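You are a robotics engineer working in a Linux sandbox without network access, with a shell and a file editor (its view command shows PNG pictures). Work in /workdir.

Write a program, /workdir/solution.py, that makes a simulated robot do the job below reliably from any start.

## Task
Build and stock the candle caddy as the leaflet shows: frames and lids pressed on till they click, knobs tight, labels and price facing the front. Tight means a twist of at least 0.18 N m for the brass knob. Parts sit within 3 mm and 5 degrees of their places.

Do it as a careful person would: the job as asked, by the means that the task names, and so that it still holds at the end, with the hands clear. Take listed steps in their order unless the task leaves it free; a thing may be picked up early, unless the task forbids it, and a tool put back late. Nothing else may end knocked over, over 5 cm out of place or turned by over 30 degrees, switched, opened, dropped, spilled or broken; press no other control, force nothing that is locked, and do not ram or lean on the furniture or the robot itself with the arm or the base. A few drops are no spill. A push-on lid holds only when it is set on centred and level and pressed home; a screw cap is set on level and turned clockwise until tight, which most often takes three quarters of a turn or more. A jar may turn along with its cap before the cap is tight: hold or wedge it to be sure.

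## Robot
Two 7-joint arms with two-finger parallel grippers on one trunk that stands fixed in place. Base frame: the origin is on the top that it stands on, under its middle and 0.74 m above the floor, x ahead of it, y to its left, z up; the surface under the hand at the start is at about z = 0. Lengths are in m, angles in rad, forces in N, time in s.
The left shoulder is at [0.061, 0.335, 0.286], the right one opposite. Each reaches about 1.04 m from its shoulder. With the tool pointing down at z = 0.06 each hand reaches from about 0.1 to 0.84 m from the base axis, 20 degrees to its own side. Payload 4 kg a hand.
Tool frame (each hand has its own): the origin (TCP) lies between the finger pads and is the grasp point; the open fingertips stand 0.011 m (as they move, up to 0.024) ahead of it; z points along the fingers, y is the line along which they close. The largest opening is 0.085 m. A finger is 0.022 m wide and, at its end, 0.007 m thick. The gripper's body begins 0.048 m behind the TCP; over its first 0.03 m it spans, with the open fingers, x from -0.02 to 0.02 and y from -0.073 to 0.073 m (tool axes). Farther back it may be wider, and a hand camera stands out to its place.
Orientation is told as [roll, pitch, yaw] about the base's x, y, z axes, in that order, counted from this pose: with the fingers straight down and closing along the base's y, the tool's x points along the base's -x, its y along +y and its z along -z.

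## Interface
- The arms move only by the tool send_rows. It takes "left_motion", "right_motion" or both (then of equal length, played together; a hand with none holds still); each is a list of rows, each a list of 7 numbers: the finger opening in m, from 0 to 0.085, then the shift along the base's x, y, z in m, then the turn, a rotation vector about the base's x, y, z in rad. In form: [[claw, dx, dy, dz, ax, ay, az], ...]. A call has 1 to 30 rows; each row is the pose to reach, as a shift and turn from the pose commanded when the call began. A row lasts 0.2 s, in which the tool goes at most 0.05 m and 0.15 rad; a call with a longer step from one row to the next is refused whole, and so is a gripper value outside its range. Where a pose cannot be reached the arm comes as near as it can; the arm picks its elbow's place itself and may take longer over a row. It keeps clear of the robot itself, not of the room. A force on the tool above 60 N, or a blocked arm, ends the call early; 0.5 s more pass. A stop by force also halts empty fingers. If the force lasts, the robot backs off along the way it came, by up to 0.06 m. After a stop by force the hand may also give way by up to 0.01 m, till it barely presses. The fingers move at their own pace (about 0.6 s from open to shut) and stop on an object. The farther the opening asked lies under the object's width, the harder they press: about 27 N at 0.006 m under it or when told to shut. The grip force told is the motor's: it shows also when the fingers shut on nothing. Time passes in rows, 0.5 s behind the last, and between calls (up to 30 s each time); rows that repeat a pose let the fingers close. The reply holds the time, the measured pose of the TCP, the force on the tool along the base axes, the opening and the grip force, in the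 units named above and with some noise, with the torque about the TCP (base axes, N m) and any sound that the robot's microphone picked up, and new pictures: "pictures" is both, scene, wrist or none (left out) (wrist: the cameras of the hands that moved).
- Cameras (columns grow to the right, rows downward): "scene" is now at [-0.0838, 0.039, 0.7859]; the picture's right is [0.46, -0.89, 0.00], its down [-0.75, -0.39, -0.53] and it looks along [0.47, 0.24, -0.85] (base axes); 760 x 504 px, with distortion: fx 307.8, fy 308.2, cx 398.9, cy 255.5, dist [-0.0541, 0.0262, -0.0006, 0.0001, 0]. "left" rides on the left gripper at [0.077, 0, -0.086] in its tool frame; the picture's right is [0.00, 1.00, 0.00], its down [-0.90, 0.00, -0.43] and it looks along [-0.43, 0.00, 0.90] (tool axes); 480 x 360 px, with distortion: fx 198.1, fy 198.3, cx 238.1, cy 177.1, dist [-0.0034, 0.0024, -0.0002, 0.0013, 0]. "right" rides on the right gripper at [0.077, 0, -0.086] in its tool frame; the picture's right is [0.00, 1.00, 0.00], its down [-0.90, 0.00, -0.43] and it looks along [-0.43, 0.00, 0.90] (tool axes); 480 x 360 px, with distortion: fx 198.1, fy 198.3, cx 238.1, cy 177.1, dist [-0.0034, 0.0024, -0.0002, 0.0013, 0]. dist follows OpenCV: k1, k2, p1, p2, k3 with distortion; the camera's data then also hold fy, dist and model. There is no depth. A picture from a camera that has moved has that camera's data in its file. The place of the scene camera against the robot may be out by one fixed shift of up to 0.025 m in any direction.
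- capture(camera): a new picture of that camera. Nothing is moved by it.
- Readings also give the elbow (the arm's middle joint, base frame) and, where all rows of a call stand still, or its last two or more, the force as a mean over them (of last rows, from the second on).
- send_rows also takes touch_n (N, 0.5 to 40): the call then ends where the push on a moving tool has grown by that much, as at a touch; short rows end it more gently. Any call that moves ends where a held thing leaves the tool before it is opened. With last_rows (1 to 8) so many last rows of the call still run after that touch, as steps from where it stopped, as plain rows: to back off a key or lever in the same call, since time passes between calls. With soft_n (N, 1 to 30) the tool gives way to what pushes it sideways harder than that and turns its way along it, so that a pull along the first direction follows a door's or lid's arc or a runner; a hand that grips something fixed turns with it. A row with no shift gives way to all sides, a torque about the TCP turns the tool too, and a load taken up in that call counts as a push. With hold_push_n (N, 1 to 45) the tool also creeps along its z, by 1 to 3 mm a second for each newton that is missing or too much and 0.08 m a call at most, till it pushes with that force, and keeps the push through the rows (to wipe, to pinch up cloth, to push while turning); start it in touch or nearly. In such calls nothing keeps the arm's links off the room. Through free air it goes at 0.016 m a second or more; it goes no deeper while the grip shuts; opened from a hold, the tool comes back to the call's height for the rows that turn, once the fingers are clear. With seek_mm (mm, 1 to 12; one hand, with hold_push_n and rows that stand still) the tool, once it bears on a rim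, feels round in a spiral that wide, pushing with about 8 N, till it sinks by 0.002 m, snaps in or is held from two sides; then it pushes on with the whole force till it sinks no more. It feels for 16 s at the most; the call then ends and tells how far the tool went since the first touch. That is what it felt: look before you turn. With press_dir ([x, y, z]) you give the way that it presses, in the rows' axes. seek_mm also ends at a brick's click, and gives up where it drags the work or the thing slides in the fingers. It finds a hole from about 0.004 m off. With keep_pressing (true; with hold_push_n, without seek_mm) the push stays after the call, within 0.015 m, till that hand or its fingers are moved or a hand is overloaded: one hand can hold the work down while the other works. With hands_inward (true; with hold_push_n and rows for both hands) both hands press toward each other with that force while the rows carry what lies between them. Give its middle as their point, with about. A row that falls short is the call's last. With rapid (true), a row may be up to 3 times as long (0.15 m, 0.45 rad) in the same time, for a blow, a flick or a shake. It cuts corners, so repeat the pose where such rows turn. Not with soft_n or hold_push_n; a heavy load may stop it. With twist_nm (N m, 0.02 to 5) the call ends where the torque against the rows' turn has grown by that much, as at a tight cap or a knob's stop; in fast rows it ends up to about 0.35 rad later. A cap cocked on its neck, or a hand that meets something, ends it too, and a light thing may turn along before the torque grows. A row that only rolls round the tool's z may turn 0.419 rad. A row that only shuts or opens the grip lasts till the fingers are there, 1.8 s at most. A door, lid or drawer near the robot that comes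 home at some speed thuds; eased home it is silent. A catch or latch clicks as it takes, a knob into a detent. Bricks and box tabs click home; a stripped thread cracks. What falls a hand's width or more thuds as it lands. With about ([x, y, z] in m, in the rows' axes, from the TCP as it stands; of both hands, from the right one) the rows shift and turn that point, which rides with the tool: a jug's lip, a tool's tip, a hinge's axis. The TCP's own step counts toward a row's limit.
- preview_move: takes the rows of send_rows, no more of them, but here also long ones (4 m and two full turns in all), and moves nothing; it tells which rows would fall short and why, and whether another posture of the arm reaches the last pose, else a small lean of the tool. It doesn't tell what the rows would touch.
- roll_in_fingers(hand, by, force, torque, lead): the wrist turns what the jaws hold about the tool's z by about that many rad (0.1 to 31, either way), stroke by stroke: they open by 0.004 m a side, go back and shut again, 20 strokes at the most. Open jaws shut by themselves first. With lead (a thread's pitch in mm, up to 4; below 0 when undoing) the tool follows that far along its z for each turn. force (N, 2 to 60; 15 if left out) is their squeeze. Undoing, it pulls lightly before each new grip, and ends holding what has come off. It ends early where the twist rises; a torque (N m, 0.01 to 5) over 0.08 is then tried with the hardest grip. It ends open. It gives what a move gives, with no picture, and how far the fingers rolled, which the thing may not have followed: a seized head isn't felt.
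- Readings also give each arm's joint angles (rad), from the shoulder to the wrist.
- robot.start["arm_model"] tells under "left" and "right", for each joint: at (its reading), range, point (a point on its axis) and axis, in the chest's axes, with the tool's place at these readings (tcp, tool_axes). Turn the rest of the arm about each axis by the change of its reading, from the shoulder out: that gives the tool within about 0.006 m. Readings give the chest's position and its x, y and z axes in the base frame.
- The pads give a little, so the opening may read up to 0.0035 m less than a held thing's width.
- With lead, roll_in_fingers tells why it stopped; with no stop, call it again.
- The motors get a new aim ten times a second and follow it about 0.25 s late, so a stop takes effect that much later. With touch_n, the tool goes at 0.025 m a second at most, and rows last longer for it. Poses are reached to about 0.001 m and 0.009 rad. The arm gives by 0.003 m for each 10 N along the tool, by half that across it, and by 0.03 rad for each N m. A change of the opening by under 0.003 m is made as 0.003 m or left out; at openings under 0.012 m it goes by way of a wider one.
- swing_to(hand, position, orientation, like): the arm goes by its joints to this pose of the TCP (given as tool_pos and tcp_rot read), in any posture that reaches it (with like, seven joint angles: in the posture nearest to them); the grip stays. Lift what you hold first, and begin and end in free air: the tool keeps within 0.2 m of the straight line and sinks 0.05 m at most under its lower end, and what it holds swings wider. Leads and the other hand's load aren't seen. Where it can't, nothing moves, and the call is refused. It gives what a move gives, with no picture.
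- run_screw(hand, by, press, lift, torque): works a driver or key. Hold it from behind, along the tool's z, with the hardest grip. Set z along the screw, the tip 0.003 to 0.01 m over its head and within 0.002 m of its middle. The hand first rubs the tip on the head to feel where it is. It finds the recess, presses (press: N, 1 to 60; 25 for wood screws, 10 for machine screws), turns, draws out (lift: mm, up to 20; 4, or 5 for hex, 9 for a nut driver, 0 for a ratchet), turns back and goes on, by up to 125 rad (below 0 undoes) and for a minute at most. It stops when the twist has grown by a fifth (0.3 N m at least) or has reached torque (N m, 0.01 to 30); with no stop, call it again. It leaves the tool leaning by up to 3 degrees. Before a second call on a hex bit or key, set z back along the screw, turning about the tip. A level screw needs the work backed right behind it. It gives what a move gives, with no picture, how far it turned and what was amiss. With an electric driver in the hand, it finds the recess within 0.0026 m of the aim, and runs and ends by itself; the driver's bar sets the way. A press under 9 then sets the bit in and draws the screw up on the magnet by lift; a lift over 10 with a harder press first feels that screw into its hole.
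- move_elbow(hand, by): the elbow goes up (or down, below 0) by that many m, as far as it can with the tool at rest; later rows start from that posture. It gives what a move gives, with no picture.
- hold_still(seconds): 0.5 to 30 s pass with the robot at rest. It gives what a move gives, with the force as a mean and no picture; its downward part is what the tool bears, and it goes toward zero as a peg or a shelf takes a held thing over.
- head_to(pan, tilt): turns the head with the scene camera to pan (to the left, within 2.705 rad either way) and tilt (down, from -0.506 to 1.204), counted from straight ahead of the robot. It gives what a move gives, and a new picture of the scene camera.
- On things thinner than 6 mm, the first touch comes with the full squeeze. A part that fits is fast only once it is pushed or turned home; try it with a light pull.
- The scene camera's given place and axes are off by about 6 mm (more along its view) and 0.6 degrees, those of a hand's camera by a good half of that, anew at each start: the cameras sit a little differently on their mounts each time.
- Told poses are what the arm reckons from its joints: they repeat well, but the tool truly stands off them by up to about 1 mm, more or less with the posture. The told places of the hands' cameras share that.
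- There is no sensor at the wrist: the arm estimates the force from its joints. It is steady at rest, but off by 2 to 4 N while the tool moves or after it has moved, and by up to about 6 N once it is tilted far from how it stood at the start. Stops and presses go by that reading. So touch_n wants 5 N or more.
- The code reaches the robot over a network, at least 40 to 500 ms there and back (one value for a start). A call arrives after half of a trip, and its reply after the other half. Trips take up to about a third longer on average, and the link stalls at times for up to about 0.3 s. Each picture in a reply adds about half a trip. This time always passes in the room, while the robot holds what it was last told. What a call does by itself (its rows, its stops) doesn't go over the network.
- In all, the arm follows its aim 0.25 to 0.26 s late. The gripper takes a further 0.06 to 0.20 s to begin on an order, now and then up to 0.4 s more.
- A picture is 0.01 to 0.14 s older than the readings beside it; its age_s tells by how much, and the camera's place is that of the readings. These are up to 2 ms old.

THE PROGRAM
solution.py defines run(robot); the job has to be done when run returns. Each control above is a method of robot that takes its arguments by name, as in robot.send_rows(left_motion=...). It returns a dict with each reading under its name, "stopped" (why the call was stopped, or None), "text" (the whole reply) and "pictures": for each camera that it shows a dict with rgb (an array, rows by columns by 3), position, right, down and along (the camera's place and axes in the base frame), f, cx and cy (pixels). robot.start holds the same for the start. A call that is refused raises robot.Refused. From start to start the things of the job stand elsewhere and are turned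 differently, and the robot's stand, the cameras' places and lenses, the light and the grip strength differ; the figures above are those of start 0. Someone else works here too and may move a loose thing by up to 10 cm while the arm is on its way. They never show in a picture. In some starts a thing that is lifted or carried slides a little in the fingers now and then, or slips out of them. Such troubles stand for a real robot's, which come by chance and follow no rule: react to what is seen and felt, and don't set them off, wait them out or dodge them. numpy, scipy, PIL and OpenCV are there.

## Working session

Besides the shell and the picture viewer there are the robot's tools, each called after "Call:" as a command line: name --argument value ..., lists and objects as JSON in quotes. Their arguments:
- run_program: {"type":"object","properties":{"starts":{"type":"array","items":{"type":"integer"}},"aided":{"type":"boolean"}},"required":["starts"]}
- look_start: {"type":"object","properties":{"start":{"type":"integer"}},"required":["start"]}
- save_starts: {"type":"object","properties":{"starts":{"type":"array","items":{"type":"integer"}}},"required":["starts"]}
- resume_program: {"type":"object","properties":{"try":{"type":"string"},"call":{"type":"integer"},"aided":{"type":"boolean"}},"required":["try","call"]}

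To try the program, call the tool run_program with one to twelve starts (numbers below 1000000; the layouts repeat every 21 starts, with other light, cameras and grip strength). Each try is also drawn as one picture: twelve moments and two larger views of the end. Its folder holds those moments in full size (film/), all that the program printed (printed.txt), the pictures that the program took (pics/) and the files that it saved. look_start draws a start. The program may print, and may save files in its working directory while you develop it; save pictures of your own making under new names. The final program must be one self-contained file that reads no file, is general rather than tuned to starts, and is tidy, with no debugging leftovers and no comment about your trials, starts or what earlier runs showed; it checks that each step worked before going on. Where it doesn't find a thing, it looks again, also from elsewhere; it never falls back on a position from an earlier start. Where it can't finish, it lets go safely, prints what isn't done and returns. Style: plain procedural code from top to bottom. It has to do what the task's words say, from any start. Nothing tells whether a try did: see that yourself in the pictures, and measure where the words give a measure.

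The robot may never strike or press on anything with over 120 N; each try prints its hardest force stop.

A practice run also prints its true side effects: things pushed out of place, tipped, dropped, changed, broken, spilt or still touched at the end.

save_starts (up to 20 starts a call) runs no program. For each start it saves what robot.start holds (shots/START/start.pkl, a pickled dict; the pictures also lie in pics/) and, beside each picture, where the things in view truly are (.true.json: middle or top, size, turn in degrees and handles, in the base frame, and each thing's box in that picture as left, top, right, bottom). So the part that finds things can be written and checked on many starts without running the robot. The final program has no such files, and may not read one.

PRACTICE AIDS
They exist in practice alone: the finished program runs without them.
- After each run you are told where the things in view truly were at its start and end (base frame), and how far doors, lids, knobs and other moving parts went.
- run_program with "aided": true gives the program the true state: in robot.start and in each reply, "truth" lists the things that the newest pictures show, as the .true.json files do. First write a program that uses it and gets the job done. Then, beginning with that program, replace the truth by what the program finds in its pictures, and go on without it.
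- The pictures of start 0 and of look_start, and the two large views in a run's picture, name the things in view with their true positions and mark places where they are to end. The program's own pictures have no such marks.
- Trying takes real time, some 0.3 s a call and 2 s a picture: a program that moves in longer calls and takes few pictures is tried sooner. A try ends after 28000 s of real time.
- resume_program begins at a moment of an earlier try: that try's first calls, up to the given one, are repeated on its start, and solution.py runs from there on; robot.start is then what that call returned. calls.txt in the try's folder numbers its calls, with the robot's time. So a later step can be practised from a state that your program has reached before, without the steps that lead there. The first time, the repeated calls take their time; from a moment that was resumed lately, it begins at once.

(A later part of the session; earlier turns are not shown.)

```bash
cd /workdir && cat src/55_look.py src/60_plan.py
```

```text
# ---------------------------------------------------------------- looking at things

ON_TABLE = {"base": 1, "tier": 1, "bar": 1, "rack": 1, "lid": 5, "stand": 1, "knob": 2,
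            "green candle": 2, "brown candle": 3}
IN_HOLDERS = {"rack": [("frame", (x, 0, 0.006)) for x in (-0.045, 0.045)], "stand": [("sign", (0, 0, 0.006))]}
STANDING = (0.008, 0.008, FIXED, FIXED, FIXED, 0.1)
LEAST_AGREEMENT = 0.55
# The ways in which a dropped part may come to rest on the table.
UPRIGHT, ON_SIDE, ON_HEAD = np.eye(3), turn(y=PI / 2), turn(y=PI)
FALLS = {"candle": (UPRIGHT, ON_SIDE), "lid": (UPRIGHT, ON_SIDE, ON_HEAD), "knob": (UPRIGHT, ON_SIDE, ON_HEAD),
         "frame": (ON_SIDE,), "sign": (turn(x=PI / 2), turn(x=-PI / 2)), "bar": (UPRIGHT, turn(x=PI / 2))}


def home_in(view, thing, spread, pivot=None):
    """Fits a thing to a view, if need be from several first guesses. Returns its pose, or None if it isn't there."""
    if pivot is None:
        pivot = middle_of(thing["kind"], thing["pose"]) if is_tipped(thing["pose"]) else thing["pose"]
    steps = [step for step in CORNERS[:, None] * np.array(spread[:3]) * [[0.5], [1.2]] for step in step]
    steps += [sign * step for step in np.diag(spread[:3]) for sign in (-1.7, -0.8, 0.8, 1.7)]
    guesses = [np.zeros(3)]
    for step in sorted(steps, key=np.linalg.norm):
        if np.linalg.norm(guesses - step, axis=1).min() > 0.0028:
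            guesses.append(step)
    results = []
    for step in guesses:
        results.append(fit([view], thing, spread, pivot, np.r_[step, 0, 0, 0]))
        if results[-1][1] > 0.93 and results[-1][2] >= 15:
            break
    pose, agreement, count = max(results, key=lambda r: r[1] * min(r[2], 30) - 100 * distance(r[0], thing["pose"]))
    return pose if agreement > LEAST_AGREEMENT and count >= 10 else None


def sight(view, thing, spread=STANDING, pivot=None):
    """Corrects a thing's pose by a view. If it isn't there, it counts as lost, or what it stands in does."""
    pose = home_in(view, thing, spread, pivot)
    if pose is None:
        thing["lost"] = not thing.get("placed")
        next(other for other in state["things"] if rests_on(thing, other) and not other["support"])["lost"] = True
        raise Mishap(f"the {thing['kind']} is not where it was")
    put(thing, pose)


def viewpoints(hand, at, away, leans):
    """Clear tool poses, all round, from which a hand's camera sees a point."""
    target = np.array([0.077, 0, -0.086]) + away * np.array([-np.sin(0.35), 0, np.cos(0.35)])
    solids, points = moving_solids(hand, state["load"]), obstacles(state["load"] and state["load"]["thing"])
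    poses = [pointing(at, heading, lean) @ frame(-target) for lean in leans for heading in around(16)]
    return [pose for pose in poses if posture(hand, pose) is not None and clearance(solids, pose, points) > 0.025]


def overviews(hand):
    """Takes views of the whole table, ring by ring, and yields all views so far after each ring."""
    views = []
    for radius, bearings in ((0.42, (1.1, 0.5, -0.1, -0.7, -1.25)), (0.27, (-1.0, -0.3, 0.4, 1.1)),
                             (0.54, (0.8, 0.2, -0.4, -1.0))):
        for bearing in bearings:
            bearing = bearing if hand == "left" else 0.7 - bearing / 2
            at = state["shoulder"][hand][:2] + radius * np.array([np.cos(bearing), np.sin(bearing)])
            travel(hand, pointing((*at, 0.4), bearing, -0.12))
            views.append(take_view(hand))
        yield views


def survey():
    """Finds all parts, and notes what else the hands have to keep clear of."""
    for views in overviews("left"):
        found = []
        for kind, count in ON_TABLE.items():
            found += [{"kind": kind, "pose": pose, "support": None} for pose in spot(views, kind, found)[:count]]
        if len(found) == sum(ON_TABLE.values()):
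            break
    else:
        raise Mishap("some parts are not to be seen")
    state["things"] = found + [{"kind": kind, "pose": holder["pose"] @ frame(at), "support": holder,
                                "holder": (holder, frame(at))}
                               for holder in found for kind, at in IN_HOLDERS.get(holder["kind"], [])]
    fence_off()


def fence_off():
    """Notes where there is surely table, and the leaflet, which leans back behind the parts beside the left arm."""
    points = np.vstack([apply(thing["pose"], SURFACES[thing["kind"]]) for thing in state["things"]])
    state["table"] = cv2.convexHull(points[:, :2].astype(np.float32))
    foot = points[points[:, 1] > 0.42, 0].min(initial=0.3) - 0.005
    leaflet = [(x, y, min(0.27, 1.6 * (foot - x))) for x in np.arange(foot, -0.1, -0.007) for y in np.arange(0.39, 0.86, 0.01)]
    state["fixtures"] = np.vstack([state["fixtures"], leaflet])
    state["open"] = TABLE_TOP & ((GRID[..., 0] > foot - 0.03) | (GRID[..., 1] < 0.37))


def calibrate(hand, base):
    """Finds how a camera truly sits on its hand, from views of the base taken all round."""
    poses = [pose for side in SIDES
             for pose in viewpoints(hand, apply(base["pose"], (0.07 * side, 0, 0.025)), 0.24, (0, -0.4, 0.4))]
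    chosen = poses[:1]
    while 0 < len(chosen) < 8:
        chosen.append(max(poses, key=lambda pose: min(np.linalg.norm((pose - other)[:3] * (1, 1, 3, 8))
                                                      for other in chosen)))
    views = []
    for pose in sorted(chosen, key=lambda pose: posture(hand, pose)[6]):
        travel(hand, pose)
        views.append(take_view(hand))
    places = [home_in(view, base, (0.008, 0.008, 0.004, 0.01, 0.01, 0.1)) for view in views]
    change, agreement = np.zeros(12), [0, 0]
    for reach in (2, 5, 3, 2) if sum(place is not None for place in places) >= 3 else ():
        edges = [(view, find_edges(view, expected_edges(view, SHAPES["base"], place, surroundings(view, base)), reach))
                 for view, place in zip(views, places) if place is not None]

        def misfits(c):
            return [misses(view, some, base["pose"] @ nudge(c[6:]), SWELL, view["told"] @ nudge(c[:6]))[some["found"]]
                    for view, some in edges]

        for scale in (4, 1):
            change = solve(lambda c: np.concatenate(misfits(c)), change,
                           np.r_[[0.004] * 3, [0.008] * 3, 0.01, 0.01, FIXED, FIXED, FIXED, 0.1], scale * reach / 6, 400)
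        agreement = [np.mean(np.abs(misfit) < 0.8) for misfit in misfits(change)]
        views = [dict(view, camera=view["told"] @ nudge(change[:6])) for view in views]
        places = [base["pose"] @ nudge(change[6:])] * len(views)
    if sorted(agreement)[1] < 0.7:
        base["lost"] = True
        raise Mishap(f"the {hand} camera's views of the base do not agree")
    state["mount"][hand] = nudge(change[:6])
    put(base, places[0])


def views_round(hand, at, away, leans):
    """Takes views of a point from three sides, and yields all views so far after each."""
    views, first = [], heading_of(tool(hand))
    for side in (0, 2.1, -2.1):
        poses = viewpoints(hand, at, away, leans)
        poses = [pose for pose in poses if all(abs(wrap(heading_of(pose) - heading_of(view["tool"]))) > 0.6 for view in views)]
        if poses:
            travel(hand, min(poses, key=lambda pose: abs(wrap(heading_of(pose) - first - side))))
            views.append(take_view(hand))
            yield views


def examine(hand, thing, guesses):
    """Looks closely at the first of some guesses how a thing rests. Returns the pose that the views bear out, if any."""
    kind, results = thing["kind"], []
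    place = middle_of(kind, guesses[0])
    views = max(views_round(hand, place[:3, 3], 0.22, (0.3, 0)), key=len, default=[])
    for guess in (guess for guess in guesses if apart(middle_of(kind, guess), place) < 0.03):
        middle, was = middle_of(kind, guess), thing["pose"]
        for yaw in around(1 if abs(guess[2, 2]) > 0.95 else 12 if is_round(kind) else 2):
            thing["pose"] = middle @ frame(axes=turn(z=yaw)) @ inverse(middle) @ guess
            results += [fit(views, thing, (0.008, 0.008, FIXED, FIXED, FIXED, 0.2), middle, np.r_[step, 0, 0, 0, 0])
                        for step in 0.004 * np.array([(0, 0), (1, 0), (-1, 0), (0, 1), (0, -1)])]
        thing["pose"] = was
    pose, agreement, count = max(results, key=lambda result: result[1] ** 2 * result[2] ** 0.5)
    return pose if agreement > 0.7 and count >= 25 else None


def search(hand, thing):
    """Finds a thing again that has been moved or dropped: first from close by, then from all over the table."""
    kind, was, tried = thing["kind"], thing["pose"], []
    known = [other for other in state["things"] if not rests_on(other, thing)]
    for views in chain(views_round(hand, (*middle_of(kind, was)[:2, 3], 0), 0.42, (0, -0.3)), overviews(hand)):
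        pose = home_in(views[-1], thing, STANDING)
        if family(kind) not in FALLS:
            places = [place @ frame(axes=turn(z=flip)) for place in spot(views, kind, known)[:1]
                      for flip in around(1 if kind == "base" else 2)]
            if pose is None:
                pose = min(places, key=lambda place: np.linalg.norm(turn_between(place, was)), default=None)
        else:
            for view in views:
                view.setdefault("known", [(SHAPES[other["kind"]], other["pose"]) for other in known])
            seen = [sighting for axes in FALLS[family(kind)] for sighting in sightings(views, kind, axes)[:3]]
            guesses = [pose] * (pose is not None) + [guess for score, guess in sorted(seen, key=lambda s: -s[0])
                                                     if score > 0.25 and colour_fits(views, kind, guess)]
            pose = None
            for first, guess in enumerate(guesses):
                if pose is None and all(apart(middle_of(kind, guess), other) > 0.02 for other in tried):
                    tried.append(middle_of(kind, guess))
                    pose = examine(hand, thing, guesses[first:])
        if pose is not None:
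            put(thing, pose)
            thing.update(lost=False, front=False, support=thing["support"] if distance(pose, was) < 0.005 else None)
            return
    raise Mishap(f"the {kind} is nowhere to be seen")


def colours_at(view, thing, points, normals):
    """The colours at a 2-d array of points on a thing, and how squarely the view shows each."""
    world, eye = apply(thing["pose"], points), view["camera"][:3, 3]
    pixels = project(view, world)
    depth = cast(view, [(SHAPES[thing["kind"]], thing["pose"])] + surroundings(view, thing), pixels)[1]
    shown = in_picture(view, pixels, 2) & (depth > np.linalg.norm(world - eye, axis=2) - 0.003)
    facing = (unit(eye - world) * (normals @ thing["pose"][:3, :3].T)).sum(2)
    return sample(view["rgb"], pixels) + 0.02, np.clip(facing - 0.15, 0, 1) * shown


def read_label(views, candle):
    """Turns a candle's pose so that its label faces -y. Returns whether the leaf on the label was measured."""
    glass, middle, foot = (0.013, 0.016, 0.057, 0.059), np.linspace(0.035, 0.049, 8), (0.024, 0.026)
    angles, heights = np.meshgrid(around(180), np.r_[glass, middle, foot])
    normals = np.dstack([np.sin(angles), -np.cos(angles), np.zeros_like(angles)])
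    paper = 0                          # above zero where the label's height is untinted, and lighter than the glass
    for view in views:
        colours, weights = colours_at(view, candle, 0.0235 * normals + heights[..., None] * (0, 0, 1), normals)
        redness, facing = np.log(colours[4:, :, 0] / colours[4:, :, 1]), weights[2:12].min(0)
        lighter = np.log(colours[4:12, :, 0].mean(0) / colours[:4, :, 0].mean(0))
        likeness = np.minimum((lighter - 0.13) / 0.08, (0.14 - np.abs(redness).min(0)) / 0.04)
        paper = paper + np.clip(likeness, -1, 1) * np.minimum(facing, 0.1)
    off = np.abs(wrap(angles[0][:, None] - angles[0]))
    direction = angles[0, np.argmax((paper * (np.clip(8 * (0.82 - off), 0, 1) + 0.05 * np.cos(off))).sum(1))]
    redness, shown, measured = redness[:8].mean(0), facing > 0, False
    for _ in range(3):
        off = wrap(angles[0] - direction)
        leaf, flanks = np.abs(off) < 0.4, (np.abs(np.abs(off) - 0.53) < 0.13) & shown
        if not flanks.any() or not shown[np.abs(off) < 0.3].all() or np.median(paper[flanks]) <= 0:
            break
        excess = np.maximum(redness - np.median(redness[flanks]) - 0.04, 0) * leaf
        measured = excess.max() > 0.08
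        if measured:
            direction += (excess * off).sum() / excess.sum()
    if measured or not candle.get("front"):
        candle["pose"] = candle["pose"] @ frame(axes=turn(z=direction))
    return measured


def read_price(views, sign):
    """Turns the sign's pose so that its slate face is at -y. Returns whether a face was seen."""
    x, z = np.meshgrid(np.linspace(-0.025, 0.025, 15), np.linspace(0.016, 0.03, 6))
    for side in SIDES:
        normals = np.dstack([0 * x, side + 0 * x, 0 * x])
        colours, weights = colours_at(views[-1], sign, np.dstack([x, 0.002 * side + 0 * x, z]), normals)
        if (weights > 0.1).mean() > 0.5:
            red, _, blue = np.median(colours[weights > 0.1], axis=0)
            if (red / blue < 1.35) != (side < 0):
                sign["pose"] = sign["pose"] @ frame(axes=turn(z=PI))
            return True
    return False


def find_front(hand, thing):
    """Looks at a candle or the sign from its likeliest front till that is known. Returns whether it is."""
    read = read_price if thing["kind"] == "sign" else read_label
    poses, views = viewpoints(hand, apply(thing["pose"], (0, 0, 0.035)), 0.21, (0.2, -0.1, -0.4)), []
    while poses and len(views) < 5:
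        pose = min(poses, key=lambda pose: abs(wrap(heading_of(pose) - yaw_of(thing["pose"]) + PI / 2))
                   - 0.6 * (pose[:2, 2] @ -pose[:2, 0]))
        poses = [other for other in poses if abs(wrap(heading_of(other) - heading_of(pose))) > 0.3]
        travel(hand, pose)
        views.append(take_view(hand))
        sight(views[-1], thing)
        if read(views, thing):
            return True
    return False

# ---------------------------------------------------------------- choosing hand and grip

# How a kind of part is handled:
#   spots       points between the pads, the best first; lowest: the height down to which the fingers reach
#   middle      the height at which it is held when it has fallen over
#   width       between the pads; heading: the camera's side; leans: of the hand, the best first
#   directions  in how many the grip can be turned round the part; even: whether the part fits in each of them
#   lift        from this far above, the part is looked at and taken; hover: the same for its seat
#   entry       this far above its seat the part first meets it; depth: once below this, it is in
Handling = namedtuple("Handling", "spots lowest middle width heading leans directions even lift hover entry depth")
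LEANS = (0, -0.2, 0.2, -0.4, 0.4, -0.6, 0.6)
HANDLING = {
    "candle": Handling([(0, 0, 0.046)], 0.031, 0.038, 0.047, -PI / 2, LEANS, 24, False, 0.06, 0.04, 0.008, 0.004),
    "lid": Handling([(0, 0, 0.012)], 0.0045, 0.0115, 0.0485, 0, LEANS[:5], 16, True, 0.07, 0.035, 0.006, 0.0034),
    "frame": Handling([(0, 0, 0.2)], 0.186, 0.14, 0.016, 0, LEANS[:5], 2, True, 0.085, 0.05, 0.024, 0.012),
    "tier": Handling([(0, 0, 0.023)], 0.006, 0.012, 0.0595, 0, LEANS[:5], 2, True, 0.13, 0.16, 0.135, 0.01),
    "bar": Handling([(x, 0, 0.009) for x in (0.05, 0.085, -0.11, 0.12)], 0.002, 0.008, 0.022, 0, LEANS, 2, True,
                    0.08, 0.06, 0.028, 0.008),
    "knob": Handling([(0, 0, 0.012)], 0.0045, 0.011, 0.0255, 0, LEANS[:1], 16, True, 0.07, 0.035, 0.0065, 0.003),
    "sign": Handling([(0, -0.006, 0.021)], 0.0125, 0.015, 0.06, -PI / 2, (0.3, 0.2, 0.4, 0.55), 1, False,
                     0.07, 0.045, 0.01, 0.005),
    "stand": Handling([(0, 0, 0.011)], 0.005, 0.009, 0.04, 0, LEANS[:5], 2, False, 0.07, 0.05, 0.002, 0.003)}
SPARE = 0.016                          # the fingers open this much wider than what they take
SQUEEZE = 0.0075                       # and are told to shut this much narrower
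SKIM = 0.001                           # the fingertips stay this far over the table


def handling_of(thing):
    return HANDLING[family(thing["kind"])]


def grips_for(thing, goal):
    """Tool poses in a part's frame with which it can be taken and set at goal: (effort, the grip in each direction)."""
    how = handling_of(thing)
    tipped = is_tipped(thing["pose"], goal)
    spots, leans = ([(0, 0, how.middle)], np.linspace(-2.5, 2.5, 36)) if tipped else (how.spots, how.leans)
    spins = [frame(axes=turn(z=direction)) for direction in around(max(how.directions, 2 * tipped))]
    for (rank, point), lean in product(enumerate(spots), leans):
        grips = [spin @ pointing(point, how.heading, lean) for spin in spins]
        if tipped:
            ends = [min((pose @ grip for grip in grips), key=lambda end: end[2, 2]) for pose in (thing["pose"], goal)]
            effort = 4 + 4 * max(end[2, 2] for end in ends)
            past = min(0.008, *((end[2, 3] - SKIM - 0.011 * abs(end[2, 0])) / max(-end[2, 2], 0.1) for end in ends))
        else:
            effort = rank + 2 * abs(lean - leans[0])
            past = (point[2] - how.lowest - 0.011 * abs(np.sin(lean))) / np.cos(lean)
        if effort < 2.05 or not tipped:
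            yield effort, [grip @ frame((0, 0, past - tip_of(how.width))) for grip in grips]


def strain(hand, pose, lift, solids, points):
    """How awkward it is for a hand to come down to a pose from lift above it; infinite if it can't."""
    low, high = (posture(hand, above(pose, height)) for height in (0, lift))
    if low is None or high is None or abs(pose[2, 1]) > 0.2 or over_table(solids, pose) < SKIM / 2:
        return np.inf
    room = min(clearance(solids, above(pose, height), points) for height in (0, lift / 2, lift))
    folds = np.array([low[3], high[3]])
    return (np.inf if room < 0.0005 else 0) + 120 * max(0, 0.01 - room) + 2 * max(0, abs(low[6]) - 2.3) \
        + 4 * np.maximum(0, np.maximum(0.75 - folds, folds - 2.35)).max()


def plan(thing, goal):
    """The easiest way to bring a thing to goal: effort, hand, its pose at the thing and its grip at goal. Or None."""
    how, points = handling_of(thing), obstacles(thing)
    solids = hand_solids(how.width + SPARE)
    round_about = [points[np.linalg.norm(points[:, :2] - pose[:2, 3], axis=1) < 0.32] for pose in (thing["pose"], goal)]
    whim = np.random.default_rng(state["mishaps"])     # after mishaps, other ways get their turn
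    best = {"effort": np.inf}
    for hand in HANDS:
        for effort, grips in grips_for(thing, goal):
            effort += 0.8 * (hand in state["parked"]) + 0.4 * (hand == "right")
            luck = whim.uniform(0, 0.3 * state["mishaps"], len(grips))
            if effort >= best["effort"]:
                continue
            take, leave = (np.array([strain(hand, pose @ grip, lift, solids, some) for grip in grips])
                           for pose, lift, some in zip((thing["pose"], goal), (how.lift, how.hover), round_about))
            if thing.get("front"):
                take += np.minimum(np.abs(wrap(around(len(grips)))), 1) ** 2 * 1.5     # keep the label in view
            first, second = (np.array([(0 if angles is None else angles[6]) for angles in (
                posture(hand, pose @ grip) for grip in grips)]) for pose in (thing["pose"], goal))
            take += luck + 0.15 * np.abs(first - reading(hand, "joint angles")[6])
            totals = effort + take[:, None] + leave + 0.1 * np.abs(first[:, None] - second)
            totals[~(how.even | np.eye(len(grips), dtype=bool))] = np.inf
            i, j = np.unravel_index(totals.argmin(), totals.shape)
            if totals[i, j] < best["effort"] and route(
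                    hand, above(thing["pose"] @ grips[i], how.lift), above(goal @ grips[j], how.hover),
                    {"thing": thing, "held": inverse(grips[i]), "width": how.width}):
                best = {"effort": totals[i, j], "hand": hand, "grasp": thing["pose"] @ grips[i], "grip": grips[j]}
    return best if "hand" in best else None


def effort_of(thing, goal):
    way = plan(thing, goal)
    return way["effort"] if way else np.inf


def room_beside(pose):
    """How far a place lies from the line between the caddy's frames."""
    x, y, _ = np.abs(apply(inverse(state["base"]["pose"]), pose[:3, 3]))
    return np.hypot(max(0, x - POST_X), y)


def free_places(thing, axes):
    """Free poses on the table for a thing with its axes turned so, those in easiest reach of both arms first."""
    points, box, rest = obstacles(thing), [BOUNDS[thing["kind"]]], resting(thing["kind"], axes)
    places = [place for place in GRID[::8, ::8].reshape(-1, 2) if room_beside(upright(*place, 0, 0)) > 0.125
              and cv2.pointPolygonTest(state["table"], tuple(place.tolist()), True) > 0.02]
    places.sort(key=lambda at: sum((np.linalg.norm(at - shoulder[:2]) - 0.45) ** 2 for shoulder in state["shoulder"].values()))
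    for count, place in enumerate(places):
        poses = (upright(*place, 0, yaw) @ rest for yaw in around(12) * 5 + count)
        yield from islice((pose for pose in poses if clearance(box, pose, points) > 0.025), 2)


def stopover(mover, thing, goals):
    """A place to which mover can be taken so that thing, which is it or stands in it, can go on to one of the goals."""
    start, best = mover["pose"], (np.inf, None)
    for count, place in enumerate(free_places(mover, start[:3, :3])):
        effort = effort_of(mover, place)
        if effort < best[0]:
            put(mover, place)
            effort += min(effort_of(thing, goal) for goal in goals)
            put(mover, start)
            best = min(best, (effort, place), key=lambda choice: choice[0])
        if count >= (16 if best[1] is not None else 80):
            break
    if best[1] is None:
        raise Mishap(f"no hand can bring the {thing['kind']} to its place")
    return best[1]
```

```bash
cd /workdir && cat src/70_handle.py src/80_steps.py src/90_run.py
```

```text
# ---------------------------------------------------------------- taking and setting down

NEARBY = (0.002, 0.002, FIXED, FIXED, FIXED, 0.01)
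PERCHED = (0.002, 0.002, 0.003, 0.02, 0.02, 0.01)
IN_FINGERS = (0.0007, 0.0005, 0.005, 0.015, 0.04, 0.01)     # a load slides down, or swings between the pads
HIDING = ("tier", "bar", "knob")       # in the hand, these hide their seats
PROBES = [0.0013 * side * np.array([x, y, 0])
          for x, y in ((0, 0), (0, 1), (1, 0), (0, 2), (1.2, 1.2), (1.2, -1.2), (2, 0)) for side in SIDES]


def place_of(support, seat):
    return support["pose"] @ seat if support else seat


def approach(thing, goal):
    """Brings a hand over a thing, as far as need be for the thing to be seen. Returns the way it is to be taken."""
    how, hand = handling_of(thing), None
    for _ in range(4):
        way = plan(thing, goal)
        if way is None:
            break
        if hand == way["hand"] and np.linalg.norm(turn_between(tool(hand), way["grasp"])) < 0.45:
            return way
        hand = way["hand"]
        travel(hand, above(way["grasp"], how.lift), min(OPEN, how.width + SPARE))
        if is_tipped(thing["pose"], goal):
            return way
        view = take_view(hand)
        for other in state["things"]:
            if not other["support"] and not rests_on(thing, other) and apart(other["pose"], thing["pose"]) < 0.11:
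                pose = home_in(view, other, STANDING)
                put(other, other["pose"] if pose is None else pose)
        sight(view, thing)
    raise Mishap(f"the {thing['kind']} cannot be taken as it stands")


def fetch(thing, goal):
    """Takes a thing up with a grip in which it can be set down at goal."""
    how, way, tipped = handling_of(thing), approach(thing, goal), is_tipped(thing["pose"], goal)
    hand, grasp, pose = way["hand"], way["grasp"], None
    thing["pose"] = grasp @ inverse(way["grip"])       # a part that fits in several directions has no front of its own
    if not lower(hand, grasp, touch_n=TOUCH) or distance(tool(hand), grasp) < 0.003:
        settle(hand, grasp, 0.001)
        width = set_gap(hand, how.width - SQUEEZE)
        if abs(width - how.width) < 0.003:
            pose = tool(hand) @ inverse(way["grip"]) if tipped else home_in(take_view(hand), thing, NEARBY)
    if pose is None:
        thing["lost"] = tipped
        set_gap(hand, min(OPEN, how.width + SPARE))
        rise(hand, above(grasp, how.lift)[2, 3] - tool(hand)[2, 3])
        raise Mishap(f"the fingers have missed the {thing['kind']}")
    state["load"] = {"thing": thing, "hand": hand, "held": inverse(tool(hand)) @ pose, "width": width, "tries": 0,
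                     "grip": inverse(pose) @ tool(hand), "tipped": tipped,
                     "from": (thing["support"], inverse(place_of(thing["support"], np.eye(4))) @ pose)}
    thing["support"] = None
    rise(hand, how.lift)


def check_load(view):
    """Measures how the load sits in the fingers now."""
    load = state["load"]
    thing, here = load["thing"], view["tool"]
    pose = home_in(view, thing, IN_FINGERS, pointing(here[:3, 3], heading_of(here)))
    if pose is None:
        raise Mishap(f"the {thing['kind']} has shifted in the fingers")
    put(thing, pose)
    if family(thing["kind"]) == "candle":
        read_label([view], thing)
    load["held"] = inverse(here) @ thing["pose"]


def set_down(support, seat):
    """Lowers the load into its seat on a support, or onto the table, and keeps hold of it."""
    load = state["load"]
    hand, how = load["hand"], handling_of(load["thing"])
    travel(hand, above(place_of(support, seat) @ inverse(load["held"]), how.hover))
    for probe in PROBES:
        view = take_view(hand)
        if not load["tipped"]:
            check_load(view)
        if support and load["thing"]["kind"] not in HIDING:
            sight(view, support, NEARBY, place_of(support, seat))
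        goal = place_of(support, seat @ frame(probe)) @ inverse(load["held"])
        over = above(goal, how.entry + 0.004)
        landed = lower(hand, over, touch_n=TOUCH)
        if not landed:
            settle(hand, over, 0.0006, load["held"][:3, 3])
            near = above(state["aim"][hand], -how.entry)
            landed = follow(hand, line(state["aim"][hand], near, 0.02) + line(near, above(near, -0.013), 0.00105),
                            touch_n=TOUCH)
        if landed and tool(hand)[2, 3] - goal[2, 3] < (how.depth if support else 0.01):
            return
        rise(hand, goal[2, 3] + how.hover - tool(hand)[2, 3])
    raise Mishap(f"the {load['thing']['kind']} does not go into its place")


def let_go(support, seat):
    """Opens the fingers on a load that stands in its seat, and takes the hand up."""
    load, state["load"] = state["load"], None
    thing, how = load["thing"], handling_of(load["thing"])
    put(thing, place_of(support, seat))
    thing.update(support=support, hand=load["hand"], grip=inverse(thing["pose"]) @ tool(load["hand"]))
    set_gap(load["hand"], min(OPEN, how.width + SPARE))
    rise(load["hand"], how.lift)


def put_back():
    """Returns the load to where it was taken from; by feel, if it sits too askew to be measured."""
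    load = state["load"]
    hand, (support, seat) = load["hand"], load["from"]
    if load["tries"] < 3 and holding():
        set_down(support, seat)
    else:
        grasp = place_of(support, seat) @ load["grip"]
        load.update(tries=3, width=float(reading(hand, "finger_gap")), held=above(inverse(load["grip"]), 0.04))
        travel(hand, above(grasp, handling_of(load["thing"]).lift + 0.02))
        settle(hand, state["aim"][hand], 0.0006)
        glide(hand, above(grasp, -0.003), 0.003, touch_n=TOUCH)
        load["thing"]["lost"] = True
    let_go(support, seat)


def recover():
    """Sorts out what a mishap has left: a load that is gone or will not go in, and things that are lost."""
    load = state["load"]
    if load:
        call("hold_still", seconds=0.5)
    if load and reading(load["hand"], "finger_gap") < state["gap"][load["hand"]] + 0.002:
        state["load"], thing, (support, seat) = None, load["thing"], load["from"]
        fell_back = apart(thing["pose"], place_of(support, seat)) < 0.02
        put(thing, place_of(support, seat) if fell_back else upright(*thing["pose"][:2, 3], 0, yaw_of(thing["pose"])))
        thing.update(lost=True, support=support if fell_back else None)
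        rise(load["hand"], 0.05)
    elif load:
        load["tries"] += 1
        if load["tries"] > 1 or not holding():
            put_back()
    for thing in state["things"]:
        if thing.get("lost"):
            search(state["load"]["hand"] if state["load"] else "left", thing)


def persist(action, *arguments):
    """Does something, and begins it anew after a mishap."""
    for state["mishaps"] in range(12):
        try:
            recover()
            return action(*arguments)
        except (Mishap, ValueError) as mishap:
            print(f"Trying again: {mishap}")
            last = mishap
    raise last

# ---------------------------------------------------------------- the steps of the leaflet

# Name, kind of part, what it goes on, and where on that.
STEPS = [("left lower candle", "brown candle", "base", (-0.085, 0, 0.0117)),
         ("middle lower candle", "green candle", "base", (0, 0, 0.0117)),
         ("right lower candle", "brown candle", "base", (0.085, 0, 0.0117)),
         ("left lower lid", "lid", "left lower candle", (0, 0, 0.0565)),
         ("middle lower lid", "lid", "middle lower candle", (0, 0, 0.0565)),
         ("right lower lid", "lid", "right lower candle", (0, 0, 0.0565)),
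         ("left frame", "frame", "base", (-POST_X, 0, 0.012)),
         ("right frame", "frame", "base", (POST_X, 0, 0.012)),
         ("upper tier", "tier", "base", (0, 0, 0.1277)),
         ("left upper candle", "green candle", "upper tier", (-0.05, 0, 0.003)),
         ("right upper candle", "brown candle", "upper tier", (0.05, 0, 0.003)),
         ("left upper lid", "lid", "left upper candle", (0, 0, 0.0565)),
         ("right upper lid", "lid", "right upper candle", (0, 0, 0.0565)),
         ("handle bar", "bar", "base", (0, 0, 0.2345)),
         ("left knob", "knob", "left frame", (0, 0, 0.2441)),
         ("right knob", "knob", "right frame", (0, 0, 0.2441)),
         ("price sign", "sign", "base", (0, -0.0576, 0.008))]
THREAD, PITCH = 0.0056, 0.001          # a knob runs this far down its stud in all, and in each turn


def hover_over(thing):
    """Brings the hand that has set a part down over it again, with the fingers open."""
    how = handling_of(thing)
    over, opening = above(thing["pose"] @ thing["grip"], how.lift), min(OPEN, how.width + SPARE)
    if distance(tool(thing["hand"]), over) > 0.025 or state["gap"][thing["hand"]] != opening:
        travel(thing["hand"], over, opening)


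def press_home(hand, forces):
    """Pushes straight down, harder and harder, till a click has been heard. Returns whether it was."""
    for force in forces:
        if "snap" not in state["heard"]:
            follow(hand, [state["aim"][hand]] * 10, hold_push_n=force, press_dir=[0, 0, -1])
    return "snap" in state["heard"]


def press_lid(hand, lid):
    """Presses on the middle of a lid with the shut fingertips."""
    axes = state["aim"][hand][:3, :3]
    edge = np.array([-0.011 * np.sign(axes[2, 0].round(1)), 0, tip_of(0)])
    set_gap(hand, 0)
    lower(hand, frame(apply(lid["pose"], (0, 0, 0.022)) - axes @ edge, axes), touch_n=TOUCH)
    lid["fast"] = lid["placed"] = press_home(hand, (24, 36))
    rise(hand, 0.05)
    if not lid["fast"]:
        raise Mishap("the lid does not click")
    put(lid, lid["support"]["pose"] @ lid["seat"])


def face_front(lid):
    """Looks whether a candle has turned while its lid went on, and turns it back by the lid."""
    hand, candle, how = lid["hand"], lid["support"], HANDLING["lid"]
    for _ in range(3):
        if not find_front(hand, candle):
            raise Mishap("the candle's label is not to be seen")
        off = turn_between(candle["pose"], candle["support"]["pose"] @ candle["seat"])[2]
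        if abs(off) < 0.035:
            return
        hover_over(lid)
        lower(hand, lid["pose"] @ lid["grip"], touch_n=TOUCH)
        set_gap(hand, how.width - SQUEEZE)
        aim, middle = state["aim"][hand], frame(lid["pose"][:3, 3])
        glide(hand, middle @ frame(axes=turn(z=off)) @ inverse(middle) @ aim)
        put(candle, candle["pose"] @ frame(axes=turn(z=off)))
        set_gap(hand, how.width + SPARE)
        rise(hand, how.lift)
    raise Mishap("the candle's label does not face the front")


def roll(hand, knob, by, torque):
    """Turns a knob on its stud, clockwise by above zero. Returns whether the twist has risen to torque."""
    reply = call("roll_in_fingers", hand=hand, by=by, force=20, lead=1000 * PITCH * np.sign(by), torque=torque)
    state["aim"][hand] = tool(hand)
    knob["turned"] = max(0, knob["turned"] + reply["fingers rolled"])
    set_gap(hand, HANDLING["knob"].width + SPARE)
    return "twist" in str(reply["stopped"])


def screw_on(hand, knob):
    """Runs a knob down its stud till it is tight; where it jams on the way, it is backed off a turn."""
    loose, tight = knob["pose"] @ knob["grip"], False
    hover_over(knob)
    for _ in range(10):
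        sunk = min(THREAD, PITCH * knob["turned"] / (2 * PI))
        lower(hand, frame(loose[:3, 3] - (0, 0, sunk), tool(hand)[:3, :3]), touch_n=TOUCH)
        if tight and sunk > 0.6 * THREAD:
            roll(hand, knob, 2, 0.32)
            put(knob, above(knob["pose"], -THREAD))
            knob["fast"] = True
            break
        tight = roll(hand, knob, -2 * PI if tight else 16, 0.25) and not tight
    rise(hand, HANDLING["knob"].lift)
    if not knob["fast"]:
        knob["placed"] = PITCH * knob["turned"] / (2 * PI) < 2 * THREAD      # else it has not taken to the thread
        raise Mishap("the knob does not come tight")


def carry(thing, seat, support=None):
    """Takes a thing to another place on the table, or into a holder."""
    if not state["load"]:
        fetch(thing, place_of(support, seat))
    set_down(support, seat)
    let_go(support, seat)


def stand_up(thing, support, seat):
    """Turns a part that has fallen over a quarter turn towards upright, or else on the table so that it can be."""
    if "holder" in thing:
        holder, place = thing["holder"]
        goals = [(place, holder), (place @ frame(axes=turn(z=PI)), holder), (seat, support)]
    else:
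        axes = UPRIGHT if lean_of(thing["pose"]) < 2.3 else ON_SIDE
        goals = [(place, None) for place in islice(free_places(thing, axes), 24)]
    efforts = [effort_of(thing, place_of(holder, place)) for place, holder in goals]
    if min(efforts, default=np.inf) < np.inf:
        carry(thing, *goals[np.argmin(efforts)])
    else:
        carry(thing, stopover(thing, thing, [place_of(holder, place) for place, holder in goals[:8]]))
    search(thing["hand"], thing)


def take_up(thing, support, seat):
    """Gets a part into a hand that can set it in its seat, if need be by way of other places on the table."""
    for _ in range(4):
        if is_tipped(thing["pose"]):
            stand_up(thing, support, seat)
    if is_tipped(thing["pose"]):
        raise Mishap(f"the {thing['kind']} does not stay upright")
    if (thing["kind"] == "sign" or family(thing["kind"]) == "candle") and not thing.get("front"):
        thing["front"] = find_front("left", thing)
    goal = support["pose"] @ seat
    if plan(thing, goal) is None:
        mover = thing["support"] if thing["support"] and thing["support"]["kind"] == "stand" else thing
        if mover is not thing:
            mover.setdefault("home", mover["pose"])
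        carry(mover, stopover(mover, thing, [goal]))
    fetch(thing, goal)


def make_room():
    """Takes the bar aside if it lies so close that no hand would fit between it and the upper tier."""
    bar = next(thing for thing in state["things"] if thing["kind"] == "bar")
    if room_beside(bar["pose"]) < 0.108 or state["load"]:
        seat = next(frame(at) for _, kind, _, at in STEPS if kind == "bar")
        carry(bar, stopover(bar, bar, [state["base"]["pose"] @ seat]))


def look_ahead(thing, support, seat):
    """Looks at a seat with the empty hand: at a stud from all round, else from where the hand will hold the part."""
    goal = support["pose"] @ seat
    way = plan(thing, goal)
    if way and thing["kind"] == "knob":
        views = max(views_round(way["hand"], goal[:3, 3], 0.17, (0, -0.3, 0.3)), key=len, default=[])
        pose, agreement, _ = fit(views, support, NEARBY, goal, np.zeros(6))
        if agreement < LEAST_AGREEMENT:
            state["base"]["lost"] = True
            raise Mishap("the stud is not where it was")
        put(support, pose)
    elif way:
        travel(way["hand"], above(goal @ way["grip"], handling_of(thing).hover), OPEN)
        sight(take_view(way["hand"]), support)


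def bring(thing, support, seat):
    """Takes a part to its seat and leaves it there; a frame is pressed home first, a knob started on its thread."""
    if state["load"] and state["load"]["thing"] is not thing:
        put_back()
    if not state["load"]:
        if thing["kind"] in HIDING:
            look_ahead(thing, support, seat)
        take_up(thing, support, seat)
    hand, state["heard"] = state["load"]["hand"], ""
    set_down(support, seat)
    if thing["kind"] == "frame" and not press_home(hand, (24, 36)):
        rise(hand, HANDLING["frame"].hover)
        raise Mishap("the frame does not click")
    if thing["kind"] == "knob":
        thing["turned"] = 0
        roll(hand, thing, 3, 0.25)
    thing.update(seat=seat, placed=True, fast=thing["kind"] in ("frame", "lid") and "snap" in state["heard"])
    let_go(support, seat)


def inspect(thing):
    """Looks whether a part sits right; if not, it counts as loose again."""
    hand, goal = thing["hand"], thing["support"]["pose"] @ thing["seat"]
    hover_over(thing)
    view = take_view(hand)
    pose, thing["placed"] = home_in(view, thing, PERCHED if thing["kind"] in ("tier", "bar") else NEARBY), False
    if pose is None:
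        thing["lost"] = True
        raise Mishap(f"the {thing['kind']} has not stayed in its place")
    put(thing, pose)
    if family(thing["kind"]) == "candle" and not (read_label([view], thing) or find_front(hand, thing)):
        raise Mishap("the candle's label is not to be seen")
    pose, askew = thing["pose"], 0.2 if family(thing["kind"]) == "candle" else 0.05     # a candle is trued by its lid
    if apart(pose, goal) > 0.0028 or distance(pose, goal) > 0.005 or np.linalg.norm(turn_between(pose, goal)) > askew:
        raise Mishap(f"the {thing['kind']} does not sit right")
    put(thing, upright(*pose[:2, 3], goal[2, 3], yaw_of(pose)))
    thing["placed"] = True


def install(thing, support, seat):
    """Brings a part to its seat, looks whether it sits right and makes it fast there."""
    if not thing.get("placed"):
        bring(thing, support, seat)
    if thing["kind"] == "knob":
        screw_on(thing["hand"], thing)
    elif not thing["fast"]:
        inspect(thing)
        if thing["kind"] == "lid":
            press_lid(thing["hand"], thing)
    if thing["kind"] == "lid":
        face_front(thing)


def easiest(kind, goal, used):
    """The unused part of a kind that is easiest to bring to goal."""
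    spare = [thing for thing in state["things"] if thing["kind"] == kind and not any(thing is part for part in used)]
    return spare[0] if len(spare) == 1 else min(
        spare, key=lambda thing: effort_of(thing, goal) + 3 * apart(thing["pose"], goal))


def begin(robot):
    """Notes what is known before the robot has looked round."""
    start = robot.start
    state.update(robot=robot, readings=dict(start), things=[], load=None, heard="", parked=set(), mishaps=0,
                 open=TABLE_TOP)
    state["shoulder"] = {hand: np.array([0.06, side * 0.33, 0.286]) for hand, side in zip(HANDS, (1, -1))}
    state["aim"] = {hand: tool(hand) for hand in HANDS}
    state["gap"] = {hand: OPEN for hand in HANDS}
    state["mount"] = {hand: np.eye(4) for hand in HANDS}
    state["fixtures"] = surface_points([disc(x, y, (0, 0.36), 0.05, "unknown") for x, y, _ in state["shoulder"].values()]
                                       + [disc(-0.03, 0, (0, 0.7), 0.06, "unknown")], 0.015)


def withdraw():
    """Sets down whatever is still held, and takes both hands clear."""
    load = state["load"]
    for last_resort in (False, True):
        try:
            if state["load"] and holding():
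                if last_resort:
                    glide(load["hand"], above(tool(load["hand"]), -load["thing"]["pose"][2, 3] - 0.01), touch_n=TOUCH)
                    let_go(None, load["thing"]["pose"])
                else:
                    put_back()
        except Mishap as mishap:
            print(f"While letting go: {mishap}")
    state["load"] = None
    for hand in HANDS:
        try:
            park(hand)
        except Mishap as mishap:
            print(f"While taking the {hand} hand clear: {mishap}")


def run(robot):
    begin(robot)
    done = {}
    try:
        persist(survey)
        done["base"] = state["base"] = next(thing for thing in state["things"] if thing["kind"] == "base")
        for hand in HANDS[::-1]:
            persist(calibrate, hand, done["base"])
        for name, kind, support, at in STEPS:
            if kind == "tier":
                persist(make_room)
            part = easiest(kind, done[support]["pose"] @ frame(at), done.values())
            persist(install, part, done[support], frame(at))
            done[name] = part
        for thing in state["things"]:
            if "home" in thing:
                persist(carry, thing, thing["home"])
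        print("The caddy is built and stocked.")
    except Exception as mishap:
        print(f"Stopped: {mishap}. Not done: {', '.join(step[0] for step in STEPS if step[0] not in done) or 'tidying up'}.")
    withdraw()
```

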